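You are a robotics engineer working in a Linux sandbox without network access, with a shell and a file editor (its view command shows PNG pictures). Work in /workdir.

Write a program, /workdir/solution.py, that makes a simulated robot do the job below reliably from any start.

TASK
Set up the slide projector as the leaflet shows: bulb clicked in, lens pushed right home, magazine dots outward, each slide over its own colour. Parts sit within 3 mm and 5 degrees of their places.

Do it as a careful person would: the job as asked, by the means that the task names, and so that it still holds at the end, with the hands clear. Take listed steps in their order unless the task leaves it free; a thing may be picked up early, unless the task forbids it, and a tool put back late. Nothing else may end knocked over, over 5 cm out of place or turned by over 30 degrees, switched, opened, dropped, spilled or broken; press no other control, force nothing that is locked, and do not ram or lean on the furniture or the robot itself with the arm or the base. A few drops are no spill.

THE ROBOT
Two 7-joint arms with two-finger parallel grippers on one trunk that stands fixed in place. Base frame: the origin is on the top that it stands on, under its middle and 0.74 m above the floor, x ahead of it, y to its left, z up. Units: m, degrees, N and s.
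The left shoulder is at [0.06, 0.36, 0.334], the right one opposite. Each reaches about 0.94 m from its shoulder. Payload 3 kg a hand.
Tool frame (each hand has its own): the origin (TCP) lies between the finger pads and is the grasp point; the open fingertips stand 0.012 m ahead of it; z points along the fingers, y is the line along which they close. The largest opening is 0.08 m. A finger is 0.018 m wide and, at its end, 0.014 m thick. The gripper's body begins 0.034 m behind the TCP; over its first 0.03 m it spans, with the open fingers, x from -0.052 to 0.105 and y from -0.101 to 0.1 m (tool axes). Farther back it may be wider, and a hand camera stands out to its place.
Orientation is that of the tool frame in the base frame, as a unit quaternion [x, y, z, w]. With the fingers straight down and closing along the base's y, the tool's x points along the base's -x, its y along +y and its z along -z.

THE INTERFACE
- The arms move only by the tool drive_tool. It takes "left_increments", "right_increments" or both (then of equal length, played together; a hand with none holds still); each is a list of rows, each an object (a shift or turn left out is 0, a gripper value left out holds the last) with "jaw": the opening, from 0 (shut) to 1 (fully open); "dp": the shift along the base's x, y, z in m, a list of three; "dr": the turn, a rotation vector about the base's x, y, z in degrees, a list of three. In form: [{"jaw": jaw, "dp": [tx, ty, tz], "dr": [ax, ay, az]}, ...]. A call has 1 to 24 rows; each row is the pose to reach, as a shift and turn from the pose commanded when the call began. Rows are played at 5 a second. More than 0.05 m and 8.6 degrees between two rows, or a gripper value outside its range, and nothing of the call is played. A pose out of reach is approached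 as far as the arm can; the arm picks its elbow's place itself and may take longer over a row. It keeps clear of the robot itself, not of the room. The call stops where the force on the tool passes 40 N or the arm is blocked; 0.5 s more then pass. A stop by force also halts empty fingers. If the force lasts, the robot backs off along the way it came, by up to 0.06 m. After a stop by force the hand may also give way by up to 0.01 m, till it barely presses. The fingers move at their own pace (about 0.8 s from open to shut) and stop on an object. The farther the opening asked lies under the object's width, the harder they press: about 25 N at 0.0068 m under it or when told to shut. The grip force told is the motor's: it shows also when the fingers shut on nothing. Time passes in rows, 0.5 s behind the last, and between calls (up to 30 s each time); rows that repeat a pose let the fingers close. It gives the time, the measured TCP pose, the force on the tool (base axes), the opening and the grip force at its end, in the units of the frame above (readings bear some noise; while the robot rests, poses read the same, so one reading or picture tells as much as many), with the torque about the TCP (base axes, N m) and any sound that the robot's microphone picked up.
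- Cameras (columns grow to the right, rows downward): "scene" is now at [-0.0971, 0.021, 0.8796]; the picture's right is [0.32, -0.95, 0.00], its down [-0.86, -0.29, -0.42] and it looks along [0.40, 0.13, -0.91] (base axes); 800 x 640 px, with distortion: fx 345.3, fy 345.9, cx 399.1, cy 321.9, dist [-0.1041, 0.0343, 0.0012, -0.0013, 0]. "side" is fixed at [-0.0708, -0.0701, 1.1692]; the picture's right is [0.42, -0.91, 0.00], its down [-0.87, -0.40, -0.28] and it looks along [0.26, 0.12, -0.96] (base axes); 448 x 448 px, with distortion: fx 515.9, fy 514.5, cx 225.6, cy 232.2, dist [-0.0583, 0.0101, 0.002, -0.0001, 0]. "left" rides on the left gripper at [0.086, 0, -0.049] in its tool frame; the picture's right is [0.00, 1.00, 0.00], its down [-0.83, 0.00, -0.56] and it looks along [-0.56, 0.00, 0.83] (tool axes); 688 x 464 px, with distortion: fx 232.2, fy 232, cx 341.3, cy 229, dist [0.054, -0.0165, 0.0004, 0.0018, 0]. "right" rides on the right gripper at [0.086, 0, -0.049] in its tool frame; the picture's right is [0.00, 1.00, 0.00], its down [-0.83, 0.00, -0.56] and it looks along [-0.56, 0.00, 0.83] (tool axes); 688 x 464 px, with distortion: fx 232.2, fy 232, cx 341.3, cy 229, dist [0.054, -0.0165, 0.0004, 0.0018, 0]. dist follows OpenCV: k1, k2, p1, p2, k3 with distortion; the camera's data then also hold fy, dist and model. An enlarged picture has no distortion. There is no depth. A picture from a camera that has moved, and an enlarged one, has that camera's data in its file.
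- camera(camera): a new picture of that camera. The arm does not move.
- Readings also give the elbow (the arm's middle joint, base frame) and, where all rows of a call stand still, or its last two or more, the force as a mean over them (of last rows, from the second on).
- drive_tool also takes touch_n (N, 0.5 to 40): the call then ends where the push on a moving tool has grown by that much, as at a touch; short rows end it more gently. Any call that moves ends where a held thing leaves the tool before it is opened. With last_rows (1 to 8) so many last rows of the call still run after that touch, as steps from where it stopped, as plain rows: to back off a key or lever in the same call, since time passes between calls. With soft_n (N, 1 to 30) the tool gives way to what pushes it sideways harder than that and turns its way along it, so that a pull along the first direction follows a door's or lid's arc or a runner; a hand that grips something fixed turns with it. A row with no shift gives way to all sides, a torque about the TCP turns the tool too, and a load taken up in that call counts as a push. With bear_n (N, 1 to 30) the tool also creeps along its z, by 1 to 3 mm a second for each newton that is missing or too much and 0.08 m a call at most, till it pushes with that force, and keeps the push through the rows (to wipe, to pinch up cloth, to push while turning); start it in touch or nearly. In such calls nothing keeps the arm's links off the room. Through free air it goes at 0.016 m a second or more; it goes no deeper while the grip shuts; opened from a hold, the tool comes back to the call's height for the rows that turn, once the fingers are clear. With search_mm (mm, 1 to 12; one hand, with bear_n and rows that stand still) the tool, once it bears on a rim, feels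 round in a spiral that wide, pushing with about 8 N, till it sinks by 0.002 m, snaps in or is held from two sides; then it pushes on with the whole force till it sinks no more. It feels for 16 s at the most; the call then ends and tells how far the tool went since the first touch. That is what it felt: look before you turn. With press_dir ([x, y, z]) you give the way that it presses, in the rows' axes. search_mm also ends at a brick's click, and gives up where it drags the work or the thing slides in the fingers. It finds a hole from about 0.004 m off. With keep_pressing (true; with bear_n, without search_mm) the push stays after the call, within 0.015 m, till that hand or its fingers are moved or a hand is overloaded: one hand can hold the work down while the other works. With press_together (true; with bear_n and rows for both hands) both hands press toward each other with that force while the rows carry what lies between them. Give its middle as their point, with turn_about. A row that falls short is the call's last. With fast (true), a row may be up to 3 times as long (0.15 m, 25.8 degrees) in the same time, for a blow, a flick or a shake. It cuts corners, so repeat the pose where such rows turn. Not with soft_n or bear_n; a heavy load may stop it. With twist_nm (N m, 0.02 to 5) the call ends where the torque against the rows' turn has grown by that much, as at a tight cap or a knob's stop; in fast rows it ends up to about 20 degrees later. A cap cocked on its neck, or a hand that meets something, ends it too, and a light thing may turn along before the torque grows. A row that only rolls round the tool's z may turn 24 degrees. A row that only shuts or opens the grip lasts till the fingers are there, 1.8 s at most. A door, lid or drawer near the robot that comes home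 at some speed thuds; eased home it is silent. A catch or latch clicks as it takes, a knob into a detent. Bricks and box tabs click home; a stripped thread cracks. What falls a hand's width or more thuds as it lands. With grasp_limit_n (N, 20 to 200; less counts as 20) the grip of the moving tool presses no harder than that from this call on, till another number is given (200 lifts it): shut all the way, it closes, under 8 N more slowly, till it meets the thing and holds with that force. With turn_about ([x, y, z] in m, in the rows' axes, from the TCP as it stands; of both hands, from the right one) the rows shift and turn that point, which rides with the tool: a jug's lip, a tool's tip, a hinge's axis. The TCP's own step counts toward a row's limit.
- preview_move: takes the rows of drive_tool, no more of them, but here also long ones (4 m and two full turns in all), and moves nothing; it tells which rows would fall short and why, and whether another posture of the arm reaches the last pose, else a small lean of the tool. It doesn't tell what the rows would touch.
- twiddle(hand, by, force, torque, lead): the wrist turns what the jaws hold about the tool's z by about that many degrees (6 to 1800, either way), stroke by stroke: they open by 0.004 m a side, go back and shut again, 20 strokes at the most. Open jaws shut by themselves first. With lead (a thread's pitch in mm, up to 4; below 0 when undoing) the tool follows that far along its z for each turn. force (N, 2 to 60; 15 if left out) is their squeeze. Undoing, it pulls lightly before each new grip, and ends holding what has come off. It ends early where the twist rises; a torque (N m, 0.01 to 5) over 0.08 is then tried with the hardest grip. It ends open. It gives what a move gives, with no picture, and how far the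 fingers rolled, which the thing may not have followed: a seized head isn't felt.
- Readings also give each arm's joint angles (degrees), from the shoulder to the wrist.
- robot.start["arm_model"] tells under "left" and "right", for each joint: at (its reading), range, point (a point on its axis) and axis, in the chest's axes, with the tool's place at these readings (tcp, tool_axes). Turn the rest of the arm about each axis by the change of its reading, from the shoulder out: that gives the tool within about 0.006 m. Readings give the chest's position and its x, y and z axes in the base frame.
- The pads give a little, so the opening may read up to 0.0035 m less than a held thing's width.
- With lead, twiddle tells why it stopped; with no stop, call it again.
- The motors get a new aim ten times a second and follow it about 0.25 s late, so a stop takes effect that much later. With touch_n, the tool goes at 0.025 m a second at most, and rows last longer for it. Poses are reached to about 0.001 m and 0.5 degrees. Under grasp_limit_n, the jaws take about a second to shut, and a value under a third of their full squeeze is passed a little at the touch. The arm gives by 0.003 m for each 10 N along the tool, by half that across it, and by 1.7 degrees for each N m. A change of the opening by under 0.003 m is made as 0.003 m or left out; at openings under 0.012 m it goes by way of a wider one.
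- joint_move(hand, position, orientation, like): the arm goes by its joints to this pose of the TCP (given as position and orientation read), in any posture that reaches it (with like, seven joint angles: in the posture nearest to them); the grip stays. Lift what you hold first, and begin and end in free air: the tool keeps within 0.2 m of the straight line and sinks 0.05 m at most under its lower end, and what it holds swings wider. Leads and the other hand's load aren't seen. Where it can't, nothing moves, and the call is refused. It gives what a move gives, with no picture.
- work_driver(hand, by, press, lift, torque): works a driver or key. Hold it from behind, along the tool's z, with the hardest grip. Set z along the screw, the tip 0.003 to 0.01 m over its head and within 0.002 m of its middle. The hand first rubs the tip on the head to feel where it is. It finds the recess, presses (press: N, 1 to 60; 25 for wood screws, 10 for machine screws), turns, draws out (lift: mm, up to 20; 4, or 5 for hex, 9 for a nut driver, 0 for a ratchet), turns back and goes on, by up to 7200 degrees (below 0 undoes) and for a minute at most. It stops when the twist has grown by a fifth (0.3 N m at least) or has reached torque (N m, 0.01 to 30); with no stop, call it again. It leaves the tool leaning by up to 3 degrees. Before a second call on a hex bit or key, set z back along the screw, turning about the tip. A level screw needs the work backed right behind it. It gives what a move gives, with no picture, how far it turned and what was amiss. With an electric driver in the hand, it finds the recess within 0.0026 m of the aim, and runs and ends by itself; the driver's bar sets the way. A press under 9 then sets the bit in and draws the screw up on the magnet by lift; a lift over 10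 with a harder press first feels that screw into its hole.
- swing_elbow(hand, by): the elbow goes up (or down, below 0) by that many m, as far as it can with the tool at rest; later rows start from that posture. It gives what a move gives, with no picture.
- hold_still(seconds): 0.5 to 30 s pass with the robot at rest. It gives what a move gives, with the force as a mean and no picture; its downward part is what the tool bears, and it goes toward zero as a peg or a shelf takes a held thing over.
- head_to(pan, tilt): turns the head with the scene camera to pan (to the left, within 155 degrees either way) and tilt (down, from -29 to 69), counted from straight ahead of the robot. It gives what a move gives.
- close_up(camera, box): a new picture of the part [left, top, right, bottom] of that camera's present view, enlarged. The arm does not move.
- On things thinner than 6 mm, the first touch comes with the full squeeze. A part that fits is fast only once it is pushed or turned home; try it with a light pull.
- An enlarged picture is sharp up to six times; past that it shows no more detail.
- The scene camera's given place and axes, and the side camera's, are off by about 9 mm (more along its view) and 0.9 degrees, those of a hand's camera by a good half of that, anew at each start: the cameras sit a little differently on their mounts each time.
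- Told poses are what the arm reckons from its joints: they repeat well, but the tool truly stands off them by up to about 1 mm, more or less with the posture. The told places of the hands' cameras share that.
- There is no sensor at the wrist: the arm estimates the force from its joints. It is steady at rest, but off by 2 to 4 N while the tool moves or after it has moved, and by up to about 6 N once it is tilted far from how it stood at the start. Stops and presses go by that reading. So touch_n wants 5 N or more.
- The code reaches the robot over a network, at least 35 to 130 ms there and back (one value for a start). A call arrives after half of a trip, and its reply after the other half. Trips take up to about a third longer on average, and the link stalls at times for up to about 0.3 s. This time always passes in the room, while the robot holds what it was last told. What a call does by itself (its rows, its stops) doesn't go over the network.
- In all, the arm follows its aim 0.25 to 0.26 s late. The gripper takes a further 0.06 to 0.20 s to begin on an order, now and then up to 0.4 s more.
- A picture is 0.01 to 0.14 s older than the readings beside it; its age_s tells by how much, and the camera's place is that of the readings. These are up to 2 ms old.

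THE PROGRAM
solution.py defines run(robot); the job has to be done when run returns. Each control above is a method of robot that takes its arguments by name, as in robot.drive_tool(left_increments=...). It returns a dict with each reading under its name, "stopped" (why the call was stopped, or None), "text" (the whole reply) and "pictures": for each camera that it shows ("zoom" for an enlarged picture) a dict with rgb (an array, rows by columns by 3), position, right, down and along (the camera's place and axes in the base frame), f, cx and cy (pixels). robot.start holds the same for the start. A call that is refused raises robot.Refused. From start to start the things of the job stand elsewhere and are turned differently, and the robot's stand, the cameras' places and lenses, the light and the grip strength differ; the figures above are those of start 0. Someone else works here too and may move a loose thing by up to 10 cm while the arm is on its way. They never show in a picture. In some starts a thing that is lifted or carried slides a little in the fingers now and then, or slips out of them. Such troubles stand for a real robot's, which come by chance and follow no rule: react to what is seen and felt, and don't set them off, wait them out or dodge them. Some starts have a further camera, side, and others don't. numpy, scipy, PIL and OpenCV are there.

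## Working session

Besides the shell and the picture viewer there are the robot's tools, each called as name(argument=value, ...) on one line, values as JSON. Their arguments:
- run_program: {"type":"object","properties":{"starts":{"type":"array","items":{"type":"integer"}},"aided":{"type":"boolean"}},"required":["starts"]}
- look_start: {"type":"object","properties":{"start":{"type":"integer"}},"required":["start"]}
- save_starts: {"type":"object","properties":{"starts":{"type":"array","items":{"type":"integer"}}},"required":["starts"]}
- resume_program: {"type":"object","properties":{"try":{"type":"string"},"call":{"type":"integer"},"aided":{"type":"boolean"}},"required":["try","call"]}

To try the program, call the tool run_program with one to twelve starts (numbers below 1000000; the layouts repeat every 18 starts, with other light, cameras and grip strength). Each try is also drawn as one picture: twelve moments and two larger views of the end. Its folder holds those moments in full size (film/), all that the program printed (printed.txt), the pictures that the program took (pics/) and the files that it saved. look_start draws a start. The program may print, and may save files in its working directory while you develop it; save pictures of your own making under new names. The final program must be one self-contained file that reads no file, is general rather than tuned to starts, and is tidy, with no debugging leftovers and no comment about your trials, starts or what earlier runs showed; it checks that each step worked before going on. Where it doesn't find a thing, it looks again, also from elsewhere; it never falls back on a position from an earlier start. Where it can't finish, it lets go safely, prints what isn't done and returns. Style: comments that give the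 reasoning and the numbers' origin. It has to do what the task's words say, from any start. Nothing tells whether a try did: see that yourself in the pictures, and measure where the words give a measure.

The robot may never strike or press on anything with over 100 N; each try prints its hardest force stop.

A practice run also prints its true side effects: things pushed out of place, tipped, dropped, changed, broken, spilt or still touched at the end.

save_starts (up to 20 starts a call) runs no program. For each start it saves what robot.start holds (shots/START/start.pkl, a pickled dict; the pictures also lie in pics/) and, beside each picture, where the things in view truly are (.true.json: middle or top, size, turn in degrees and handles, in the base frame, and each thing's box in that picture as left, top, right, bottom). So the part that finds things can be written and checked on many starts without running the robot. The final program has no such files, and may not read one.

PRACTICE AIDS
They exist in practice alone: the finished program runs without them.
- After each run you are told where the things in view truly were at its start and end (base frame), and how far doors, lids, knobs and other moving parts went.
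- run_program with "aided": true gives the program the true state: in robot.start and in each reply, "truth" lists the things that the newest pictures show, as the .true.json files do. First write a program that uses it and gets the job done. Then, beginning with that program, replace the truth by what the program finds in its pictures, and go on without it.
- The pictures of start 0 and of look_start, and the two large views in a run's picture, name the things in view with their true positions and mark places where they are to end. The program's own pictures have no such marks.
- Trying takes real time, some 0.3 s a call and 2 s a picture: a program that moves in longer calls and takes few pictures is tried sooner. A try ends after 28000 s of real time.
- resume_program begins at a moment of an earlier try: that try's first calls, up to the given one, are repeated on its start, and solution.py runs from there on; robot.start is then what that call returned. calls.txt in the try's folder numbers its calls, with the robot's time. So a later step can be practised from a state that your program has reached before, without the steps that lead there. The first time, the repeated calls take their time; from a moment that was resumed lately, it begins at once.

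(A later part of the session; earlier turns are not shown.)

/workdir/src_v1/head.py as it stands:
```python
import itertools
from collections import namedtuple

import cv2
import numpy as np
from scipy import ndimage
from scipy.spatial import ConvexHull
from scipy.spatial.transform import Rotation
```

```bash
cd /workdir; cat src/scout.py
```

```text
# ---------------------------------------------------------------- getting about, and keeping track of the things
Sighting = namedtuple("Sighting", "T found share")  # a fitted pose, the share of its edges found, the share in view
CELL = 0.02
GRID = np.stack(np.meshgrid(np.arange(-0.1, 0.9, CELL), np.arange(-0.8, 0.81, CELL), 0.0, indexing="ij"), -1)[:, :, 0]
SIDES = np.array([Z] + [apply(turn("z", heading) @ turn("y", tilt), Z) for tilt in (25, 45, 62) for heading in range(0, 360, 36)])
COLUMNS = [part for foot in FOOT.values() for part in placed(pose(foot), [box(-60, 60, -60, 60, 0, 400)])]
# How far off a pose found by colours may be, and how far to seek edges: big things are placed less well by
# them, the lens may lie on its cradle or half off it, and what has fallen may lean on anything.
ROUGH = {"leaflet": ([0.015, 0.015, 0.001, 0.1, 0.1, 3], 0.03), "projector": ([0.006, 0.006, 0.001, 0.2, 0.2, 3], 0.014),
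         "lens": ([0.006, 0.006, 0.004, 5, 5, 6], 0.01), "level": ([0.004, 0.004, 0.001, 0.5, 0.5, 6], 0.006),
         "fallen": ([0.005, 0.005, 0.01, 10, 10, 8], 0.01)}
DECKS = (0.05, 0.078, 0.128)  # what falls on the projector may land on its base, the magazine or the cover


def moved_solids(T, solids):
    return [np.column_stack([n, planes[:, 3] - n @ T[:3, 3]]) for planes in solids for n in [planes[:, :3] @ T[:3, :3].T]]


def shows(part, sighting, rough=False):
    """Whether a fit is a true one. Chance does more with few edges; far off, fewer of the true ones are found."""
    least = max(part.least - 0.1, 0.33) if rough else part.least
    return sighting.share > 0.15 and sighting.found > least + 0.15 * (1 - sighting.share)


class Scout(Planner):
    def __init__(self, rig):
        super().__init__(rig)
        self.area = self.table = None  # two corners of the table, and which points of the grid lie on it
        self.doubt = np.ones(GRID.shape[:2])  # how likely each point is to hide something

    def travel(self, hand, goal):
        rig = self.rig
        way = self.space(hand, (), rig.angles(OTHER[hand])).route(rig.angles(hand), goal, self.hull(hand))
        if way is None:
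            raise Setback(f"the {hand} arm finds no way")
        for corner in way:
            rig.swing(hand, corner)

    def park(self, hand):
        if np.abs(self.rig.angles(hand) - PARK).max() > 15:
            self.travel(hand, PARK)

    def park_both(self):
        """One arm may have to make way for the other."""
        try:
            self.park("left")
        except Setback:
            self.park("right")
            self.park("left")
        self.park("right")

    def visit(self, hand, visit, opening=None):
        """Go to where a visit begins. It counts as a failure until it has been seen through."""
        rig = self.rig
        self.failures.append((hand, visit.poses[-1]))
        if opening and opening < rig.width(hand):
            rig.jaws(hand, opening)
        self.travel(hand, visit.angles)
        if opening and opening > rig.width(hand) + 0.002:
            rig.jaws(hand, opening)
        if len(visit.poses) > 1 and not rig.can_reach(hand, visit.poses[1:]):
            raise Setback(f"the {hand} arm would come too near the robot")

    def screens(self, here, part=None, within=0.3):
        """The solids of the other things about this point, which may hide a part there."""
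        solids = [solid for other in self.known() if other is not part for T in [self.where(other)]
                  if np.linalg.norm(T[:3, 3] - here) < within for solid in moved_solids(T, other.shape.solids)]
        return solids + box_solids([self.racks[part]] if part in self.racks and part.level and part.holder is None else [])

    def measure(self, shot, part, spread, reach, axes=None, blur=0.00025, seeds=range(6)):
        """Fit a part to a picture. The search goes by chance and may end on the wrong edges, so the best try counts."""
        T = part.levelled(part.T) if part.level and part.holder is None else self.where(part)
        screens = self.screens(T[:3, 3], part)
        return max((Sighting(*fit(part.shape, T, [shot], spread, reach, screens, axes, blur, seed)) for seed in seeds),
                   key=lambda sighting: sighting.found)

    def climb(self, shot, part, starts, spread, reach, blur, worth, rounds, axes=None):
        """The fit of most worth from several starts; the better ones are tried again and again from near by."""
        rng, before = np.random.default_rng(0), part.T

        def fitted(T):
            self.note(part, T, part.holder)
            sighting = self.measure(shot, part, spread, reach, axes, blur, rng.integers(1000, size=1))
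            return worth(sighting), sighting

        def jolted(T):
            about = pose(T[:3, 3]) if axes is None else axes
            return about @ twist(rng.normal(size=6) * np.append(spread[:3], np.radians(spread[3:]))) @ inv(about) @ T

        chains = [fitted(T) for T in starts]
        for _ in range(rounds):
            chains.sort(key=lambda chain: -chain[0])
            chains = [max(chain, fitted(jolted(chain[1].T)), key=lambda chain: chain[0])
                      for chain in chains[:len(chains) // 2 + 2] if chain[0] >= 0.25 * chains[0][0]]
        part.T = before
        return max(chains, key=lambda chain: chain[0], default=(0.0, Sighting(None, 0.0, 0.0)))

    def picture(self, camera, part, margin=0.0):
        self.rig.rest()
        return self.rig.shot(camera, corners([(T, half + margin) for T, half in placed(self.where(part), part.boxes)]))

    def view(self, points, facing, distance, part=None):
        """Bring an empty hand to where its camera has a free view of these points, which face this way.

        The other arm makes way, unless it holds the part that is looked at.
        """
        target = points.mean(0)
        holder = part.holder if part and part.holder in OTHER else None
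        screens = self.screens(target, part, 0.5) + box_solids(COLUMNS + (placed(self.rig.tool(holder), HAND_BOXES) if holder else []))
        slant = np.abs(SIDES @ self.where(part)[:3, 0]) if isinstance(part, Plate) else 1  # edge-on, a plate shows too little
        cameras = []
        for side in SIDES[(SIDES @ facing > 0.25) & (slant > 0.35)]:
            eye, right = target + distance * side, unit(np.cross(side, [0.01, 1, 0]))
            cost = 15 * hidden(points, eye, screens).mean() + 3 * (1 - side @ facing)
            camera = pose(eye, np.column_stack([right, np.cross(right, side), -side]))
            cameras += [(cost, camera @ turn("z", roll)) for roll in range(0, 360, 45)]
        cameras = sorted(cameras, key=lambda entry: entry[0])[:140]
        hull = [(T, half + 0.015) for T, half in hand_boxes(0.08)]
        best = NOWHERE
        for hand in OTHER:
            if not self.load(hand):
                ways = [(cost, [camera @ inv(self.rig.mount[hand])], hand) for cost, camera in cameras]
                space = self.space(hand, (), self.rig.angles(holder) if holder else PARK)
                best = min(best, self.best_visit(space, ways, hull, best.cost), key=lambda visit: visit.cost)
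        if best.poses is None:
            raise Setback("no hand gets a view")
        if not holder:
            self.park(OTHER[best.choice])
        self.visit(best.choice, best, 0.08)
        self.failures.pop()
        return best.choice

    def refine(self, hand, part):
        """Measure a thing with this hand's camera. Gives whether it is about where it was thought to be."""
        spread = ([0.001, 0.001, 0.001, 1.5, 1.5, 1.5] if part.holder and part.fast else
                  [0.006, 0.006, 0.0007, 0.3, 0.3, 4] if part.level else
                  [0.002, 0.002, 0.002, 2, 2, 2] if part.sure else [0.005, 0.005, 0.006, 5, 5, 5])
        sighting = self.measure(self.picture(hand, part, 0.012), part, spread, 0.012)
        if shows(part, sighting):
            self.note(part, sighting.T, part.holder)
            part.sure = True
        return shows(part, sighting)

    def find(self, hand, part):
        """Measure a thing that this hand looks at. If it isn't there, look round: it may have been moved."""
        if self.refine(hand, part):
            return
        self.lose(part)
        place = part.last[:3, 3]
        colours = Colours(self.rig.shot(hand, place + SIGNS * [0.15, 0.15, 0]))
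        if not (self.recognise(part, colours, (place[:2] - 0.13, place[:2] + 0.13)) and self.refine(hand, part)):
            part.decoys.append(place)
            raise Setback(f"the {part.name} isn't where it was")

    def inspect(self, part):
        """Measure a thing with a hand that is free: from above, and a plate toward its face."""
        T = self.where(part)
        points = corners(placed(T, part.boxes))
        face = T[:3, 0] * (1 if T[2, 0] > 0 else -1) * isinstance(part, Plate)
        hand = self.view(points[points[:, 2] >= np.median(points[:, 2])] + 0.002 * Z, unit(Z + face),
                         0.17 + np.ptp(points, axis=0).max() / 2, part)
        self.find(hand, part)
        if part.name.endswith("slide"):
            self.find_top(self.picture(hand, part), part)

    def find_top(self, shot, slide):
        """A slide's picture has a sun in its upper half; a fallen slide is to stand the same way up as the others."""
        y, z = np.meshgrid(*(np.arange(1 - half, half - 0.5, 0.5) for half in WINDOW))
        T = self.where(slide)
        x = np.full_like(y, 1.5 * np.sign((shot.eye - T[:3, 3]) @ T[:3, 0]))
        points = apply(T, np.dstack([x, y, z]) / 1000)
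        if shot.sees(points.reshape(-1, 3), self.screens(T[:3, 3], slide)).mean() > 0.95:
            light = shot.sample(shot.channels[..., 0], shot.project(points))
            spot = ndimage.gaussian_filter(light - ndimage.grey_opening(light, 15), 2)
            if z.flat[np.argmax(spot)] < 0:
                slide.T = slide.T @ turn("x", 180)

    def guesses(self, part, colours, area, fallen):
        """Poses to begin fitting from: where the colours suit, and for a plate the slots beside its mates."""
        places = [(stance, area) for stance in (part.stances + part.leans if fallen else part.stances[:1])]
        projector = self.kit["projector"]
        if fallen and projector.T is not None:
            deck = corners(placed(projector.T, projector.boxes))[:, :2]
            places += [(shift(z=level) @ stance, (np.maximum(deck.min(0), area[0]), np.minimum(deck.max(0), area[1])))
                       for stance, _ in places for level in DECKS]
        found = [guess for stance, within in places for guess in colours.candidates(part.shape, stance, within)]
        for mate in self.mates(part) if not fallen else ():
            beside = np.array([mate @ mm(k * part.pitch) for k in (-1, 1)])
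            found += zip(colours.match(part.shape, beside), beside)
        found = [T for match, T in sorted(found, key=lambda guess: -guess[0]) if match > 0.2
                 and all(np.linalg.norm(T[:3, 3] - place) > 0.015 for place in part.decoys)][:16 if fallen else 6]
        if fallen and part.name.endswith("slide"):
            found += [T @ turn("x", 90) for T in found]  # the colours don't tell which way its window lies
        if fallen and part.home in self.known():
            found += [self.where(part.home) @ part.seat @ jam for jam in part.jams]
        return found

    def mates(self, part):
        """Slides, and glasses, stand face to face in their racks: the poses of those that share this one's rack."""
        return [other.T for other in self.known() if isinstance(part, Plate) and isinstance(other, Plate)
                and other.holder is None and other.level and other.home is part.home]

    def recognise(self, part, colours, area):
        """Whether a missing thing shows in a picture; it gets the pose in which it shows best."""
        mates, (boxes, halves) = self.mates(part), stacked(part.boxes)
        plates = [other for other in self.known() if isinstance(other, Plate)]
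        table = [box(-1000, 1000, -1000, 1000, -100, 0)]
        ground, thin = stacked(table + self.boxes()), stacked(table + [placed(self.where(other), other.boxes)[0] for other in plates])

        def worth(sighting):
            match = colours.match(part.shape, sighting.T[None])[0]
            return (match > 0.2) * (match * sighting.found) ** 2 * min(sighting.share, 0.75)

        def worth_standing(sighting):
            in_row = any((np.abs(apply(inv(T), sighting.T[:3, 3])) < [0.16, 0.012, 0.01]).all() for T in mates)
            return worth(sighting) * (3 if in_row else 1)

        def worth_fallen(sighting):
            """It has to rest on something, and can't lie in the table or right through a plate."""
            there = (sighting.T @ boxes)[None]
            return worth(sighting) * (box_gap(there, halves, *ground)[0] < 0.008 and box_gap(there, halves, *thin)[0] > -0.005)

        self.blot_out(colours, self.known())
        part.level = part.name != "lens"
        value, best = self.climb(colours.shot, part, self.guesses(part, colours, area, False),
                                 *ROUGH.get(part.name, ROUGH["level"]), 0.0006, worth_standing, 5)
        level, good = part.level, value > 0 and shows(part, best, rough=True) and best.share > (0.6 if part.home else 0.15)
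        if part.home and part.last is not None:
            # It may have fallen, and then on top of another thing too. So many poses need a closer fit.
            self.blot_out(colours, plates + [other for other in self.known() if other.name == "leaflet"])
            part.level = False
            more, other = self.climb(colours.shot, part, self.guesses(part, colours, area, True), *ROUGH["fallen"], 0.0005, worth_fallen, 12)
            if more > (1.3 * worth(best) if good else 0) and shows(part, other) and other.share > 0.4:
                level, good, best = False, True, other
        if good:
            self.settle(part, best.T, level)
        return good

    def blot_out(self, colours, parts):
        colours.uncover()
        for part in parts:
            colours.cover(placed(self.where(part), part.boxes), 0.008 if part.name == "leaflet" else 0.002)

    def search(self, shot):
        """Look in a picture for the things that are missing."""
        colours = Colours(shot)
        if self.table is None:
            self.area = colours.table()
            self.table = ((GRID[..., :2] > self.area[0]) & (GRID[..., :2] < self.area[1])).all(-1)
            self.walls = room_boxes(*self.area)
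        for part in self.kit.values():
            if part.T is None:
                self.recognise(part, colours, self.area)
        # Where bare wood shows from near enough, nothing is likely to lie.
        self.blot_out(colours, self.known())
        points = GRID.reshape(-1, 3)
        clear = shot.sees(points) & (np.linalg.norm(points - shot.eye, axis=1) < shot.f / 600)
        plain = shot.sample(cv2.blur(np.float32(colours.plain()), (21, 21)), shot.project(GRID)) * clear.reshape(self.table.shape)
        self.doubt *= np.where(plain > 0.7, 0.1, 1)
        return plain > 0.99

    def settle(self, part, T, level):
        """Note where a thing was found. Of the poses that look alike, keep that nearest to how it stood before."""
        part.level = level and part.grip is None  # what has been dropped may only seem to stand as usual
        if isinstance(part, Plate) and part.level:
            self.racks[part] = placed(shift(z=-T[2, 3]) @ T, [box(-23, 23, -30, 30, 0, 20)])[0]
        before = turn("z", -90) if part.last is None else part.last
        part.T = min((T @ same for same in part.alike), key=lambda T: apart(T, before)[1])

    def lose(self, part):
        part.last, part.holder, part.T, part.sure = self.where(part), None, None, False

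    def confirm(self, shot, part):
        """See from the head whether a thing is still there. What a hand has measured is truer, so that is kept."""
        spread, reach = ROUGH["leaflet" if part.name == "leaflet" else "level"]
        sighting = self.measure(shot, part, spread, reach, blur=0.0006, seeds=range(3))
        distance, angle = apart(sighting.T, self.where(part))
        if sighting.share < (0.15 if part.name == "projector" else 0.55) or (
                shows(part, sighting, rough=True) and distance < reach + 0.002 and angle < 8):
            return
        if part.holder is None:
            self.lose(part)
        else:
            part.sure = False

    def survey(self):
        """See where all the things are: from the head, and then with the hands where it can't see."""
        self.park_both()
        shot = self.rig.overview()
        for part in self.kit.values():
            if part in self.known() and part.holder not in OTHER:
                self.confirm(shot, part)
        self.doubt[:] = 1
        self.unseen = []
        plain = self.search(shot)
        roomy = ndimage.distance_transform_edt(plain & self.table) * CELL >= 0.06
        self.bare = GRID[roomy & ndimage.binary_erosion(self.table, iterations=5)][:, :2]
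        for count in range(12):
            # The lamp block is only in the way, and may stay unfound.
            missing = [part for part in self.kit.values() if part.T is None and (count < 2 or part.name != "lamp block")]
            if not missing:
                return
            self.look_out(missing[0])
        for part in missing:
            part.decoys = []
        if any(part.T is None for part in missing):
            raise Setback(f"the {missing[0].name} isn't to be seen")

    def look_out(self, part):
        """Take a hand's camera to where this thing most likely is.

        That is where no bare wood was seen, and near where it was, near its mates, or else near the projector.
        """
        def near(T, width):
            return np.exp(-(np.linalg.norm(GRID[..., :2] - T[:2, 3], axis=-1) / width) ** 2)

        frames, halves = stacked(self.boxes() + FRAME_BOXES + COLUMNS)
        taken = ball_box_gap((GRID + [0, 0, 0.014]).reshape(-1, 1, 3), np.zeros(1), frames[None], halves) < 0.005
        projector = self.kit["projector"].T
        likely = 0.02 * near(shift(0.25) if projector is None else projector, 0.4) + sum(near(T, 0.06) for T in self.mates(part))
        if part.last is not None:
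            likely = likely / 3 + near(part.last, 0.13)
        weight = self.doubt * self.table * likely * np.where(taken.reshape(likely.shape), 0.3 * (part.last is not None), 1)
        centre = GRID[np.unravel_index(np.argmax(ndimage.gaussian_filter(weight, 2.5)), weight.shape)]
        about = np.linalg.norm(GRID - centre, axis=-1) < 0.11
        points = GRID[about & (weight >= 0.3 * weight[about].max())] + [0, 0, 0.03]
        self.doubt[about] *= 0.3
        # Keep above whatever hasn't been found.
        tallest = max(corners(other.boxes)[:, 2].max() + 0.03 for other in self.kit.values() if other.T is None)
        self.unseen = [box(0, 900, -800, 800, 0, tallest * 1000)]
        try:
            hand = self.view(points, Z, 0.2 + tallest)
            shot = self.rig.shot(hand, points.mean(0) + SIGNS * [0.13, 0.13, 0])
        except Setback:
            return
        finally:
            self.unseen = []
        self.search(shot)
```

```bash
cd /workdir; cat src/head.py src/rig.py src/kit.py
```

```text
import itertools
import re
from collections import namedtuple

import cv2
import numpy as np
from scipy import ndimage
from scipy.spatial import ConvexHull
from scipy.spatial.transform import Rotation




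# ---------------------------------------------------------------- the robot's controls
class Setback(Exception):
    """A step didn't work; the job looks at things anew and goes on from what it finds."""


class Rig:
    """Moves and pictures in terms of poses."""

    def __init__(self, robot):
        self.robot, self.read = robot, dict(robot.start)
        self.lens = robot.start["pictures"]
        self.mount = {hand: inv(self.tool(hand)) @ told_pose(self.lens[hand]) for hand in OTHER}
        self.head, self.mount["scene"] = told_pose(self.lens["scene"]), np.eye(4)
        self.rested, self.head_aligned = True, False
        self.sounds = []

    def do(self, control, **arguments):
        try:
            reply = getattr(self.robot, control)(**arguments)
        except self.robot.Refused as refusal:
            raise Setback(f"{control} was refused: {refusal}")
        self.read.update(reply)
        self.sounds += re.findall(r"\w+", str(reply.get("heard", "")))
        self.rested = control == "hold_still" or (control == "close_up" and self.rested)
        return reply

    def tool(self, hand):
        rotation = Rotation.from_quat(self.read[hand + "_orientation"]).as_matrix()
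        return pose(self.read[hand + "_position"], rotation)

    def angles(self, hand):
        return np.array(self.read[hand + "_joint angles"], float)

    def width(self, hand):
        return self.read[hand + "_width"]

    def rest(self):
        """Let the arms settle, so that readings and pictures belong together."""
        if not self.rested:
            self.do("hold_still", seconds=0.6)

    def jaws(self, hand, width):
        self.do("drive_tool", **{hand + "_increments": [{"jaw": float(np.clip(width / 0.08, 0, 1))}] * 2})

    @staticmethod
    def rows(start, poses):
        return [{"dp": (T[:3, 3] - start[:3, 3]).tolist(),
                 "dr": Rotation.from_matrix(T[:3, :3] @ start[:3, :3].T).as_rotvec(degrees=True).tolist()} for T in poses]

    def can_reach(self, hand, poses):
        """Whether the arm's own control would take the tool through these poses."""
        reply = self.robot.preview_move(**{hand + "_increments": self.rows(self.tool(hand), poses)})
        return not reply.get(hand + " hand would fall short")

    def glide(self, hand, goals, step=0.02, **options):
        """Move the tool straight through these poses, `step` m a row. Gives why it didn't get there, or None."""
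        way = [self.tool(hand)]
        for goal in goals:
            start = way[-1]
            distance, angle = apart(start, goal)
            n = max(1, int(np.ceil(max(distance / step, angle / 4))))
            way += [between(start, goal, (i + 1) / n) for i in range(n)]
        for first in range(0, len(way) - 1, 24):
            reply = self.do("drive_tool", **{hand + "_increments": self.rows(way[first], way[first + 1:first + 25])}, **options)
            trouble = reply["stopped"] or next((reply[key] for key in reply if "out of reach" in key), None)
            if trouble:
                return trouble
        return None

    def bend(self, hand, angles):
        T = tool_pose(hand, angles)
        return self.do("joint_move", hand=hand, position=T[:3, 3].tolist(), like=angles.tolist(),
                       orientation=Rotation.from_matrix(T[:3, :3]).as_quat().tolist())["stopped"]

    def swing(self, hand, goal):
        """Go to a posture by the joints, in steps short enough to leave the arm no other way."""
        start = self.angles(hand)
        n = max(1, int(np.ceil(np.abs(goal - start).max() / 60)))
        for i in range(n):
            line = start + (goal - start) * np.linspace(i, i + 1, 13)[:, None] / n
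            try:
                trouble = self.bend(hand, line[-1])
            except Setback:
                # Close to the robot itself, rows still go where a move by the joints is refused.
                trouble = self.glide(hand, link_frames(hand, line[1:])[:, 7])
            if trouble and ("force" in trouble or "blocked" in trouble):
                self.bend(hand, line[0])  # it mustn't stay leaning on what it met
            if trouble:
                raise Setback(f"the {hand} arm didn't get there: {trouble}")

    def zoom(self, camera, T, points):
        """An enlarged picture of these points by a camera that stands at T."""
        lens = self.lens[camera]
        local = apply(inv(T), points)
        local[:, 2] = np.maximum(local[:, 2], 0.3 * np.linalg.norm(local, axis=1))
        size = np.array(np.shape(lens["rgb"])[1::-1])
        pixels = np.clip(local[:, :2] / local[:, 2:] * lens["f"] + [lens["cx"], lens["cy"]], 0, size)
        # Past six times there is no more detail.
        half = size / 2 * np.clip((np.ptp(pixels, axis=0) / size).max() * 1.06, 1 / 6, 1)
        middle = np.clip((pixels.min(0) + pixels.max(0)) / 2, half, size - half)
        limits = np.round([*(middle - half), *(middle + half)]).astype(int).tolist()
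        return self.do("close_up", camera=camera, box=limits)["pictures"]["zoom"]

    def camera_pose(self, camera):
        """A hand camera's place follows from the tool's reading, which is truer than its told place."""
        return self.tool(camera) @ self.mount[camera] if camera in OTHER else self.head @ self.mount[camera]

    def framed(self, camera, picture):
        """The picture with its camera's place, and with the parts of the robot that may be in the way."""
        shot = Shot(picture, self.camera_pose(camera))
        for hand in OTHER:
            boxes = hand_boxes(self.width(hand))[len(HAND_BOXES) if hand == camera else 0:]
            shot.boxes += [(T, half + 0.001) for T, half in placed(self.tool(hand), boxes)]
            balls = np.column_stack([arm_balls(link_frames(hand, self.angles(hand)))[0], BALLS[:, 3]])
            shot.balls = np.vstack([shot.balls, balls[BALL_LINK < (4 if hand == camera else 7)]])
        shot.balls = np.vstack([shot.balls, FRAME_BALLS[FRAME_BALLS[:, 2] < 0.7]])
        return shot

    def shot(self, camera, points):
        """An enlarged picture of these points."""
        self.rest()
        return self.framed(camera, self.zoom(camera, self.camera_pose(camera), points))

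    def align(self, camera, shape, pictures, T, passes):
        """Find how a camera really sits, from where it shows a part of the robot whose pose is T.

        Each pass has a spread, a reach and a blur. The error is largest along the view, so the fit starts anew
        from farther and nearer until it finds over half of the edges; a false fit finds a third at most.
        """
        told = inv(T) @ self.camera_pose(camera)
        shots = [Shot(picture, told) for picture in pictures]
        rng = np.random.default_rng(0)
        for attempt in range(30):
            seems = told @ pose(rng.normal(size=3) * passes[0][0][:3] * (attempt > 0)) @ inv(told)
            for spread, reach, blur in passes:
                seems, found, _ = fit(shape, seems, shots, spread, reach, axes=seems @ told, blur=blur)
            if found > 0.55:
                self.mount[camera] = self.mount[camera] @ inv(told) @ inv(seems) @ told
                return True
        return False

    def calibrate(self, hand):
        """Align a hand's camera by the open fingers. It is off by some 5 mm and half a degree."""
        self.rest()
        tool, w = self.tool(hand), self.width(hand) * 500
        pictures = [self.zoom(hand, self.camera_pose(hand), apply(tool, corners([box(-10, 10, side * (w - 6), side * (w + 30), -24, 18)])))
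                    for side in (1, -1)]
        return self.align(hand, fingers_shape(w / 500), pictures, tool,
                          [([0.004, 0.004, 0.008, 0.4, 0.4, 0.4], 0.009, 0.00025), ([0.002] * 3 + [0.3] * 3, 0.0008, 0.0001)])

    def overview(self):
        """The table from the head, at about a pixel for a millimetre, pieced together from four enlarged pictures."""
        self.rest()
        f, size = 900, np.array([1600, 1000])
        whole = np.zeros((size[1], size[0], 3), np.uint8)
        for side in itertools.product((-1, 1), repeat=2):
            rays = np.array([[0, 0, 1], [*(size * side / 2 / f), 1]]) - np.append(side, 0) * [[0.02], [0]]
            picture = self.zoom("scene", np.eye(4), rays)
            k = f / picture["f"]
            warp = np.array([[k, 0, size[0] / 2 - k * picture["cx"]], [0, k, size[1] / 2 - k * picture["cy"]]])
            cv2.warpAffine(np.asarray(picture["rgb"]), warp, tuple(size), whole, borderMode=cv2.BORDER_TRANSPARENT)
        self.head = told_pose(picture)
        picture = {"rgb": whole, "f": f, "cx": size[0] / 2, "cy": size[1] / 2}
        if not self.head_aligned:
            # The head's camera is off by some 9 mm and 0.9 degrees; the arms' feet put that right.
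            self.head_aligned = self.align("scene", feet_shape(), [picture], np.eye(4), [
                ([0.008, 0.008, 0.009] + [0.55] * 3, 0.025, 0.0007), ([0.003] * 3 + [0.3] * 3, 0.006, 0.0007)])
        return self.framed("scene", picture)


# ---------------------------------------------------------------- how each part is held and where it goes
Grip = namedtuple("Grip", "T width cost")  # the tool in the part's frame, and the part's width there
PAD = 0.003  # the pads' middle lies this far ahead of the TCP, and 9 mm behind the fingertips
HAND_EYE = np.array([0.086, 0, -0.049])  # where a hand's camera rides
HALF_TURN = turn("z", 180)
ROUND_ABOUT = [turn("z", angle) for angle in range(0, 360, 12)]
COLOURS = ("red", "white", "blue", "yellow", "green")  # as the leaflet has them, from the projector's back
STEEP = (0, 10, -10, 20, -20, 29, -29, 40, -40, 52, -52)  # the camera meets the table at 30, the rear block at 53


def mm(x=0.0, y=0.0, z=0.0):
    return shift(x / 1000, y / 1000, z / 1000)


def grips(at, closing, approach, width, leans=(0,), cost=0.0, pad=(0, 0)):
    """Grips on this point of a part, either way round, leaning about the closing line.

    The point lies in the pads' middle, or else so many mm off it along the tool's x and z.
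    """
    return [Grip(pose(np.array(at) / 1000, np.column_stack([np.cross(y, approach), y, approach]))
                 @ turn("y", lean) @ mm(-pad[0], 0, -pad[1]) @ shift(z=-PAD), width / 1000, cost + (lean / 40) ** 2)
            for y in (closing, -closing) for lean in leans]


class Part:
    """A thing on the table, with the stances in which it may rest there, the usual one first.

    `least` is the share of its edges that a picture must show: true fits find more, and false ones less.
    `rolls` lists the turns that leave a round part as it was, `alike` those that the edges don't tell. `grips` serve to put a part in, `spare` ones only
    to get it out of a tight place. `seat` is its place in the frame of its `home`, and `entry` gives the offsets
    (mm) by which it gets there, from far to near. `landings` are the poses, relative to the seat, in which it
    may be let go, each with a cost, and `play` is how far (m) the fingers open for that. It may be let go if it
    stops short by no more than `slack` (m).
    """

    def __init__(self, name, shape, boxes, least=0.5, stances=(SAME,), grips=(), spare=(), rolls=(SAME,),
                 alike=(SAME,), home=None, seat=None, entry=(), landings=None, play=0.008, slack=0.003):
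        self.name, self.shape, self.boxes, self.least = name, shape, boxes, least
        self.stances, self.rolls, self.alike = list(stances), rolls, alike
        self.leans = []  # further stances, for a fallen part
        self.jams = [SAME]  # poses, relative to the seat, in which it may stick
        self.grips, self.spare = ([grip._replace(cost=grip.cost + self.blindness(grip)) for grip in some if self.clears(grip)]
                                  for some in (grips, spare))
        self.home, self.seat, self.entry, self.play, self.slack = home, seat, entry, play, slack
        self.landings = landings or [(0.0, roll) for roll in rolls]
        self.holder = None  # the hand that holds it, or its home once it is put in
        self.T = None  # its pose, relative to the holder if it has one
        self.grip = None  # by which a hand holds it
        self.level = True  # whether it is known to stand in its usual stance
        self.sure = False  # whether a hand's camera has measured it where it stands
        self.fast = False  # whether it was pushed home
        self.last = None  # where it was last known to be
        self.decoys = []  # places where it seemed to be, but wasn't

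    def seats_with(self, grip):
        return any(grip is other for other in self.grips)

    def edge_on(self):
        return False

    def levelled(self, T):
        """The pose nearest to T in which it stands in its usual stance."""
        stance = max((self.stances[0] @ same for same in (*self.alike, *self.rolls)), key=lambda S: S[2, :3] @ T[2, :3])
        return shift(*T[:2, 3]) @ turn("z", yaw_of(T @ inv(stance))) @ stance

    def blindness(self, grip):
        """What a grip costs in which the hand's camera sees a round part end-on, and so can't tell how it leans."""
        off_axis = np.degrees(np.arccos(abs(unit(apply(grip.T, HAND_EYE))[2])))
        return 4 * max(1 - off_axis / 22, 0) * (len(self.rolls) > 1)

    def clears(self, grip):
        boxes, halves = stacked(HAND_BOXES)
        return box_gap((grip.T @ boxes)[None], halves, *stacked(self.boxes))[0] > 0.003


class Plate(Part):
    """A slide or glass. It goes in the way round that it stands in its rack, unless that is hard."""

    def __init__(self, name, colour, size, rounding, glass, by_faces, by_edges, **seating):
        thickness, side, self.pitch = size  # the pitch is that of the slots in its rack
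        top, leans = side / 2 - 6, (0, 15, -15, 30, -30)  # the fingers' shanks then stay above its neighbours
        holds = grips((0, 0, top), X, -Z, thickness, leans, by_faces) + grips((0, 0, top - 4), Y, -Z, side, leans, by_edges)
        holds += grips((0, 0, -top), X, Z, thickness, (0,), by_faces + 2)
        spare = []
        for way in (1, -1):
            for slant in np.radians((-12, 0, 12, 24, 36, 48, 60, 72)):
                holds += grips((0, way * top, top), X, -np.cos(slant) * Z - np.sin(slant) * way * Y, thickness, (0,), by_faces + 2)
            # If it lies flat, the fingertips take its edges just clear of the table.
            for closing in (Y, Z):
                spare += grips((way * (10 - thickness / 2), 0, 0), closing, -way * X, side, (0,), 6)
        # In its rack it stands 4 mm above the table.
        stances = [mm(z=side / 2 + 4), mm(z=thickness / 2) @ turn("y", 90)]
        super().__init__(name, plate_shape(colour, thickness, side, rounding, glass),
                         [box(-thickness / 2, thickness / 2, -side / 2, side / 2, -side / 2, side / 2)], 0.5, stances, holds, spare,
                         alike=[flip @ turn("x", angle) for flip in (SAME, HALF_TURN) for angle in range(0, 360, 90 if glass else 180)],
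                         landings=[(0.0, SAME), (6.0, HALF_TURN)], play=0.005, slack=0.004, **seating)
        self.leans = [mm(z=side / 2 * np.cos(np.radians(lean)) + 4) @ turn("y", lean) for lean in (30, 60)]
        self.jams += [mm(z=10) @ turn("x", swing) for swing in (20, -20, 45, -45, 70, -70)]

    def seats_with(self, grip):
        return True

    def edge_on(self):
        """Whether a hand holds it by its faces."""
        return self.holder in OTHER and abs(self.T[1, 0]) > 0.9


def make_kit():
    """All the things by name, the easiest to tell first, and the parts in the leaflet's order."""
    projector = Part("projector", projector_shape(), PROJECTOR_BOXES, 0.33)
    bulb = Part("bulb", bulb_shape(), [box(-14, 14, -14, 14, -17.6, 28.5), box(-8, 8, -8, 8, -28.5, -17.6)], 0.42,
                stances=[mm(z=14) @ turn("y", -90), mm(z=36.6)], rolls=ROUND_ABOUT,
                grips=grips((0, 0, 14), Y, -Z, 28) + grips((2, 0, 5), Y, -X, 28, (0, 12, -12, 25, -25, 45, -45), 1)
                + grips((4, 0, 12), Y, -X, 28, (52, -52), 2),
                spare=[grip for z, width in ((16, 28), (-5, 28), (-17, 25)) for grip in grips((3, 0, z), Y, -X, width, STEEP, 3)]
                + [grip for x in (0, 5, -5) for grip in grips(O, Z, -X, 57, (0,), 3, (x, 5))],
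                home=projector, seat=mm(SOCKET_X, AXIS_Y, 87.3), entry=[(0, 0, 45), (0, 0, 16)])
    condenser, heat_filter = (
        Plate(name, colour, (thickness, 52, 44), 0.8, 20, 2, 0, home=projector, seat=mm(x, AXIS_Y, AXIS_Z), entry=[(0, 0, 68), (0, 0, 31)])
        for name, colour, thickness, x in (("condenser", "grey", 10, CONDENSER_X), ("heat filter", "jade", 5, FILTER_X)))
    cover = Part("cover", cover_shape(), [box(-62, 62, -40, 40, 0, 78), box(-25, 25, -7, 7, 78, 96)],
                 grips=grips((0, 0, 89), Y, -Z, 14) + grips((0, 0, 92), Y, -Z, 14, (15, -15, 30, -30), 0.5)
                 + grips((0, 0, 89), X, -Z, 50, (0,), 1.5), spare=grips((0, 0, 92), X, -Z, 50, (15, -15, 30, -30), 3),
                 home=projector, seat=mm(-55, AXIS_Y, 50), entry=[(0, 0, 90), (0, 0, 74)], landings=[(0.0, SAME), (0.0, HALF_TURN)])
    lens = Part("lens", lens_shape(), [box(-18, 18, -18, 18, -36, 4), box(-23, 23, -23, 23, 4, 36)], 0.46,
                stances=[mm(z=23) @ turn("y", -90)], rolls=ROUND_ABOUT,
                grips=grips((2, 0, 21), Y, -X, 46, (0, 15, -15, 30, -30, 45, -45)),
                spare=grips((2, 0, -15), Y, -X, 36, STEEP, 3) + grips((2, 0, 0), Z, -X, 72, (0,), 4),
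                home=projector, seat=mm(74, AXIS_Y, AXIS_Z) @ turn("y", 90), entry=[(48, 0, 45), (48, 0, 0), (44, 0, 0)])
    # The cover stands in the way of the hand's body, so the magazine lands on its outer edge, leaning outward.
    magazine = Part("magazine", magazine_shape(), [box(-59, 59, -29, 29, 0, 28)], 0.4,
                    grips=grips((33, 0, 24), Y, -Z, 58, (0, 10, -10)) + grips((-25, 0, 22), Y, -Z, 58, (0, 25, -25), 3),
                    spare=[grip for x in (0, 30, -30) for grip in grips((x, 0, 20), Y, -Z, 58, (0, 20, -20, 40, -40), 3)]
                    + [grip._replace(T=turn("x", lean) @ mm(0, 24 * np.sin(np.radians(lean))) @ grip.T) for lean in (8, -8)
                       for x in (33, -33) for grip in grips((x, 0, 24), Y, -Z, 58, (0,), 6)],
                    alike=(SAME, HALF_TURN), home=projector, seat=mm(0, TRAY_Y, 50), entry=[(0, 0, 60), (0, 0, 15)], play=0.009,
                    landings=[(lean / 8, mm(0, -28.6) @ turn("x", lean) @ mm(0, 29)) for lean in (7, 9, 11)])
    red, white, blue, yellow, green = slides = [
        Plate(colour + " slide", colour, (3, 50, 36), 1, 0, 0, 6, home=magazine, seat=mm(PITCH * (k - 2), 0, 29), entry=[(0, 0, 70), (0, 0, 29)])
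        for k, colour in enumerate(COLOURS)]
    slope = np.degrees(np.arctan2(265, 148.5))
    leaflet = Part("leaflet", leaflet_shape(), placed(mm(0, -96.5) @ turn("x", slope), [box(-210, 210, 0, 304, -25, 3)])
                   + [box(-210, 210, -40, 100, 0, 95), box(-210, 210, 10, 100, 0, 190), box(-210, 210, 45, 100, 0, 268)])
    block = Part("lamp block", block_shape(), [box(-30, 30, -30, 30, 0, 19)])
    things = [leaflet, projector, cover, magazine, lens, red, blue, yellow, green, heat_filter, white, condenser, bulb, block]
    return {part.name: part for part in things}, [bulb, condenser, heat_filter, cover, lens, magazine, *slides]
```

run_program(starts=[12,13,14,15,16,17], aided=true)

```text
start 12: the program ran to its end; ended at 669 s after 458 calls; force stops 0; side effects: none; picture: runs/030_start12/film.png
truly, at the start (base frame, m): slide projector middle [0.265, 0.019, 0.059], turned -179.0 degrees; condenser lens middle [0.275, 0.215, 0.03], turned -92.0 degrees; heat filter middle [0.273, 0.171, 0.03], turned -92.0 degrees; lamp house cover middle [0.372, 0.291, 0.048], turned 87.0 degrees; projection lens middle [0.439, -0.03, 0.023], turned 105.0 degrees; slide magazine middle [0.49, -0.379, 0.014], turned 20.0 degrees; red slide middle [0.226, -0.292, 0.029], turned -108.0 degrees; white slide middle [0.259, -0.189, 0.029], turned -108.0 degrees; blue slide middle [0.215, -0.327, 0.029], turned -108.0 degrees; yellow slide middle [0.248, -0.224, 0.029], turned -108.0 degrees; green slide middle [0.237, -0.258, 0.029], turned -108.0 degrees; projector bulb middle [0.168, 0.221, 0.014], turned 112.0 degrees; leaflet middle [0.645, -0.029, 0.133], turned -93.0 degrees; lens cradle middle [0.425, -0.225, 0.008], turned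 -90.0 degrees; glass rack middle [0.274, 0.193, 0.01], turned -92.0 degrees; slide rack middle [0.237, -0.258, 0.009], turned -108.0 degrees
truly, at the end (base frame, m): slide projector middle [0.265, 0.019, 0.059], turned -179.0 degrees; condenser lens middle [0.32, -0.022, 0.084], turned -179.0 degrees; heat filter middle [0.284, -0.024, 0.084], turned -178.0 degrees; lamp house cover middle [0.32, -0.022, 0.098], turned 2.0 degrees; projection lens middle [0.191, -0.025, 0.083], turned -179.0 degrees; slide magazine middle [0.264, 0.073, 0.064], turned -179.0 degrees; red slide middle [0.308, 0.073, 0.079], turned -178.0 degrees; white slide middle [0.286, 0.073, 0.079], turned -179.0 degrees; blue slide middle [0.264, 0.072, 0.079], turned 1.0 degrees; yellow slide middle [0.242, 0.072, 0.079], turned -179.0 degrees; green slide middle [0.22, 0.071, 0.079], turned -179.0 degrees; projector bulb middle [0.359, -0.021, 0.088], turned 65.0 degrees
Setback: the lens isn't where it was.
The projector is set up.

start 13: the program ran to its end; ended at 1266 s after 849 calls; force stops 0; side effects: none; picture: runs/030_start13/film.png
truly, at the start (base frame, m): slide projector middle [0.258, -0.123, 0.059], turned 89.0 degrees; condenser lens middle [0.246, 0.115, 0.03], turned -109.0 degrees; heat filter middle [0.232, 0.074, 0.03], turned -109.0 degrees; lamp house cover middle [0.4, 0.178, 0.048], turned -105.0 degrees; projection lens middle [0.424, -0.145, 0.023], turned -112.0 degrees; slide magazine middle [0.487, -0.519, 0.014], turned -129.0 degrees; red slide middle [0.338, -0.412, 0.029], turned -67.0 degrees; white slide middle [0.296, -0.312, 0.029], turned -67.0 degrees; blue slide middle [0.352, -0.445, 0.029], turned -67.0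 degrees; yellow slide middle [0.31, -0.346, 0.029], turned -67.0 degrees; green slide middle [0.324, -0.379, 0.029], turned -67.0 degrees; projector bulb middle [0.062, 0.238, 0.014], turned 115.0 degrees; leaflet middle [0.638, -0.074, 0.133], turned -85.0 degrees; slide rack middle [0.324, -0.379, 0.009], turned -67.0 degrees; lens cradle middle [0.425, -0.325, 0.008], turned -90.0 degrees; glass rack middle [0.239, 0.095, 0.01], turned -109.0 degrees
truly, at the end (base frame, m): slide projector middle [0.258, -0.123, 0.059], turned 89.0 degrees; condenser lens middle [0.214, -0.176, 0.084], turned 89.0 degrees; heat filter middle [0.215, -0.14, 0.084], turned 89.0 degrees; lamp house cover middle [0.215, -0.177, 0.098], turned -91.0 degrees; projection lens middle [0.217, -0.047, 0.083], turned 89.0 degrees; slide magazine middle [0.313, -0.124, 0.064], turned 89.0 degrees; red slide middle [0.311, -0.168, 0.079], turned -91.0 degrees; white slide middle [0.313, -0.146, 0.079], turned 89.0 degrees; blue slide middle [0.314, -0.124, 0.079], turned -91.0 degrees; yellow slide middle [0.313, -0.103, 0.079], turned 89.0 degrees; green slide middle [0.314, -0.08, 0.079], turned 89.0 degrees; projector bulb middle [0.214, -0.215, 0.088], turned 26.0 degrees; slide rack middle [0.324, -0.378, 0.009], turned -67.0 degrees
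Setback: the bulb doesn't go in.
Setback: the bulb doesn't go in.
Setback: the bulb doesn't go in.
Setback: the bulb doesn't go in.
Setback: the bulb doesn't go in.
Setback: the bulb doesn't go in.
Setback: the bulb doesn't go in.
Setback: the bulb doesn't go in.
Setback: the bulb doesn't go in.
Setback: the bulb doesn't go in.
Setback: the white slide seems to have slipped.
The projector is set up.

start 14: the program ran to its end; ended at 2195 s after 994 calls; force stops 0; side effects: none; picture: runs/030_start14/film.png
truly, at the start (base frame, m): slide projector middle [0.287, 0.065, 0.059], turned 178.0 degrees; condenser lens middle [0.228, 0.265, 0.03], turned -81.0 degrees; heat filter middle [0.235, 0.221, 0.03], turned -81.0 degrees; lamp house cover middle [0.401, 0.257, 0.048], turned 100.0 degrees; projection lens middle [0.415, -0.106, 0.023], turned 92.0 degrees; slide magazine middle [0.448, -0.285, 0.014], turned 93.0 degrees; red slide middle [0.168, -0.253, 0.029], turned -112.0 degrees; white slide middle [0.208, -0.152, 0.029], turned -112.0 degrees; blue slide middle [0.154, -0.286, 0.029], turned -112.0 degrees; yellow slide middle [0.194, -0.186, 0.029], turned -112.0 degrees; green slide middle [0.181, -0.219, 0.029], turned -112.0 degrees; projector bulb middle [0.079, 0.241, 0.014], turned 179.0 degrees; leaflet middle [0.582, 0.014, 0.133], turned -93.0 degrees
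truly, at the end (base frame, m): slide projector middle [0.287, 0.065, 0.059], turned 178.0 degrees; condenser lens middle [0.339, 0.021, 0.084], turned 178.0 degrees; heat filter middle [0.304, 0.022, 0.084], turned 178.0 degrees; lamp house cover middle [0.341, 0.02, 0.098], turned 177.0 degrees; projection lens middle [0.211, 0.026, 0.083], turned 178.0 degrees; slide magazine middle [0.398, 0.132, 0.067], turned 149.0 degrees; red slide middle [0.167, -0.253, 0.029], turned -112.0 degrees; white slide middle [0.42, 0.122, 0.079], turned 149.0 degrees; blue slide middle [0.402, 0.133, 0.081], turned -32.0 degrees; yellow slide middle [0.382, 0.143, 0.084], turned 148.0 degrees; green slide middle [0.364, 0.156, 0.087], turned 149.0 degrees; projector bulb middle [0.379, 0.019, 0.088], turned 139.0 degrees
Setback: the blue slide isn't right home.
Setback: the magazine isn't where it was.
Setback: the magazine isn't where it was.
Setback: the magazine isn't where it was.
Setback: the magazine isn't to be seen.
Setback: the magazine isn't to be seen.
Setback: the magazine isn't to be seen.
Setback: the magazine isn't where it was.
Setback: the magazine isn't to be seen.
Setback: the magazine isn't to be seen.
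Setback: the magazine isn't to be seen.
Setback: the magazine isn't where it was.
Not done: magazine, red slide, white slide, blue slide, green slide.

start 15: the program ran to its end; ended at 762 s after 511 calls; force stops 0; side effects: none; picture: runs/030_start15/film.png
truly, at the start (base frame, m): slide projector middle [0.304, 0.12, 0.059], turned 100.0 degrees; condenser lens middle [0.333, 0.358, 0.03], turned -101.0 degrees; heat filter middle [0.325, 0.315, 0.03], turned -101.0 degrees; lamp house cover middle [0.425, 0.495, 0.048], turned -123.0 degrees; projection lens middle [0.392, -0.072, 0.023], turned 179.0 degrees; slide magazine middle [0.536, -0.259, 0.014], turned 98.0 degrees; red slide middle [0.236, -0.162, 0.029], turned -125.0 degrees; white slide middle [0.298, -0.074, 0.029], turned -125.0 degrees; blue slide middle [0.215, -0.192, 0.029], turned -125.0 degrees; yellow slide middle [0.277, -0.103, 0.029], turned -125.0 degrees; green slide middle [0.256, -0.133, 0.029], turned -125.0 degrees; leaflet middle [0.615, 0.089, 0.133], turned -96.0 degrees; glass rack middle [0.329, 0.337, 0.01], turned -101.0 degrees; lens cradle middle [0.425, -0.125, 0.008], turned -90.0 degrees; lamp block middle [0.26, 0.445, 0.01], turned -90.0 degrees
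truly, at the end (base frame, m): slide projector middle [0.304, 0.12, 0.059], turned 100.0 degrees; condenser lens middle [0.272, 0.06, 0.084], turned 100.0 degrees; heat filter middle [0.265, 0.095, 0.084], turned 100.0 degrees; lamp house cover middle [0.271, 0.058, 0.098], turned 100.0 degrees; projection lens middle [0.25, 0.187, 0.083], turned 100.0 degrees; slide magazine middle [0.358, 0.13, 0.064], turned 100.0 degrees; red slide middle [0.365, 0.087, 0.079], turned 100.0 degrees; white slide middle [0.362, 0.109, 0.079], turned 100.0 degrees; blue slide middle [0.358, 0.131, 0.079], turned 99.0 degrees; yellow slide middle [0.354, 0.152, 0.079], turned 100.0 degrees; green slide middle [0.35, 0.174, 0.079], turned 100.0 degrees; lamp block middle [0.26, 0.445, 0.01], turned -90.0 degrees
Setback: the blue slide seems to have slipped.
The projector is set up.

start 16: the program ran to its end; ended at 1082 s after 704 calls; force stops 0; side effects: none; picture: runs/030_start16/film.png
truly, at the start (base frame, m): slide projector middle [0.301, 0.177, 0.059], turned -88.0 degrees; condenser lens middle [0.232, 0.393, 0.03], turned -106.0 degrees; heat filter middle [0.22, 0.351, 0.03], turned -106.0 degrees; lamp house cover middle [0.36, 0.434, 0.048], turned 100.0 degrees; projection lens middle [0.403, -0.007, 0.022], turned 100.0 degrees; slide magazine middle [0.302, -0.242, 0.014], turned 69.0 degrees; red slide middle [0.255, -0.097, 0.029], turned -114.0 degrees; white slide middle [0.3, 0.001, 0.029], turned -114.0 degrees; blue slide middle [0.241, -0.13, 0.029], turned -114.0 degrees; yellow slide middle [0.285, -0.032, 0.029], turned -114.0 degrees; green slide middle [0.27, -0.064, 0.029], turned -114.0 degrees; projector bulb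 middle [0.059, 0.484, 0.014], turned 71.0 degrees; leaflet middle [0.565, 0.153, 0.133], turned -87.0 degrees; lens cradle middle [0.374, -0.077, 0.008], turned -90.0 degrees; lamp block middle [0.21, 0.495, 0.01], turned -90.0 degrees; glass rack middle [0.226, 0.372, 0.01], turned -106.0 degrees
truly, at the end (base frame, m): slide projector middle [0.301, 0.177, 0.059], turned -88.0 degrees; condenser lens middle [0.341, 0.232, 0.084], turned -88.0 degrees; heat filter middle [0.342, 0.196, 0.084], turned -89.0 degrees; lamp house cover middle [0.341, 0.233, 0.098], turned -88.0 degrees; projection lens middle [0.345, 0.103, 0.083], turned -89.0 degrees; slide magazine middle [0.246, 0.176, 0.064], turned -88.0 degrees; red slide middle [0.245, 0.22, 0.079], turned -88.0 degrees; white slide middle [0.245, 0.198, 0.079], turned -88.0 degrees; blue slide middle [0.246, 0.175, 0.079], turned -88.0 degrees; yellow slide middle [0.246, 0.153, 0.079], turned -88.0 degrees; green slide middle [0.248, 0.132, 0.079], turned -88.0 degrees; lamp block middle [0.21, 0.495, 0.01], turned -90.0 degrees
Setback: the right hand didn't get there: stopped in row 6 (right hand): the held thing left the tool; the commanded pose is now the measured one.
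Setback: the right arm didn't get there: stopped (right hand): the held thing left the tool; the commanded pose is now the measured one.
Setback: the yellow slide seems to have slipped.
Setback: the green slide seems to have slipped.
The projector is set up.

start 17: the program ran to its end; ended at 1055 s after 704 calls; force stops 1, the hardest at 40 N; side effects: none; picture: runs/030_start17/film.png
truly, at the start (base frame, m): slide projector middle [0.3, 0.009, 0.059], turned 175.0 degrees; condenser lens middle [0.322, 0.255, 0.03], turned -107.0 degrees; heat filter middle [0.309, 0.213, 0.03], turned -107.0 degrees; lamp house cover middle [0.502, 0.288, 0.048], turned -150.0 degrees; projection lens middle [0.369, -0.178, 0.023], turned -94.0 degrees; slide magazine middle [0.462, -0.397, 0.014], turned 171.0 degrees; red slide middle [0.224, -0.318, 0.029], turned -124.0 degrees; white slide middle [0.285, -0.229, 0.029], turned -124.0 degrees; blue slide middle [0.204, -0.348, 0.029], turned -124.0 degrees; yellow slide middle [0.264, -0.259, 0.029], turned -124.0 degrees; green slide middle [0.244, -0.289, 0.029], turned -124.0 degrees; projector bulb middle [0.079, 0.202, 0.014], turned 110.0 degrees; leaflet middle [0.598, -0.052, 0.133], turned -83.0 degrees; lens cradle middle [0.425, -0.225, 0.008], turned -90.0 degrees; glass rack middle [0.316, 0.234, 0.01], turned -107.0 degrees; slide rack middle [0.244, -0.289, 0.009], turned -124.0 degrees
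truly, at the end (base frame, m): slide projector middle [0.3, 0.009, 0.059], turned 175.0 degrees; condenser lens middle [0.35, -0.037, 0.084], turned -5.0 degrees; heat filter middle [0.315, -0.035, 0.084], turned 175.0 degrees; lamp house cover middle [0.351, -0.037, 0.098], turned 175.0 degrees; projection lens middle [0.222, -0.026, 0.083], turned 175.0 degrees; slide magazine middle [0.305, 0.063, 0.064], turned 176.0 degrees; red slide middle [0.348, 0.058, 0.079], turned 176.0 degrees; white slide middle [0.327, 0.061, 0.079], turned 176.0 degrees; blue slide middle [0.305, 0.062, 0.079], turned -4.0 degrees; yellow slide middle [0.283, 0.065, 0.079], turned 176.0 degrees; green slide middle [0.261, 0.066, 0.079], turned 176.0 degrees; projector bulb middle [0.389, -0.041, 0.088], turned 5.0 degrees
Setback: the condenser isn't to be seen.
Setback: the left arm would come too near the robot.
Setback: the left hand didn't get there: stopped in row 13 (left hand): the force on the tool changed by as much as was asked; the commanded pose now lies on the row's line, as far along as the tool got.
Setback: the right hand didn't get there: stopped in row 12 (right hand): the force on the tool changed by as much as was asked; the commanded pose now lies on the row's line, as far along as the tool got.
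Setback: the left hand didn't get there: stopped in row 7 (left hand): the held thing left the tool; the commanded pose is now the measured one.
Setback: the left hand didn't get there: stopped in row 11 (left hand): the force on the tool changed by as much as was asked; the commanded pose now lies on the row's line, as far along as the tool got.
Setback: the right hand didn't get there: stopped in row 8 (right hand): the held thing left the tool; the commanded pose is now the measured one.
Setback: the right hand didn't get there: stopped in row 5 (right hand): the held thing left the tool; the commanded pose is now the measured one.
The projector is set up.
```

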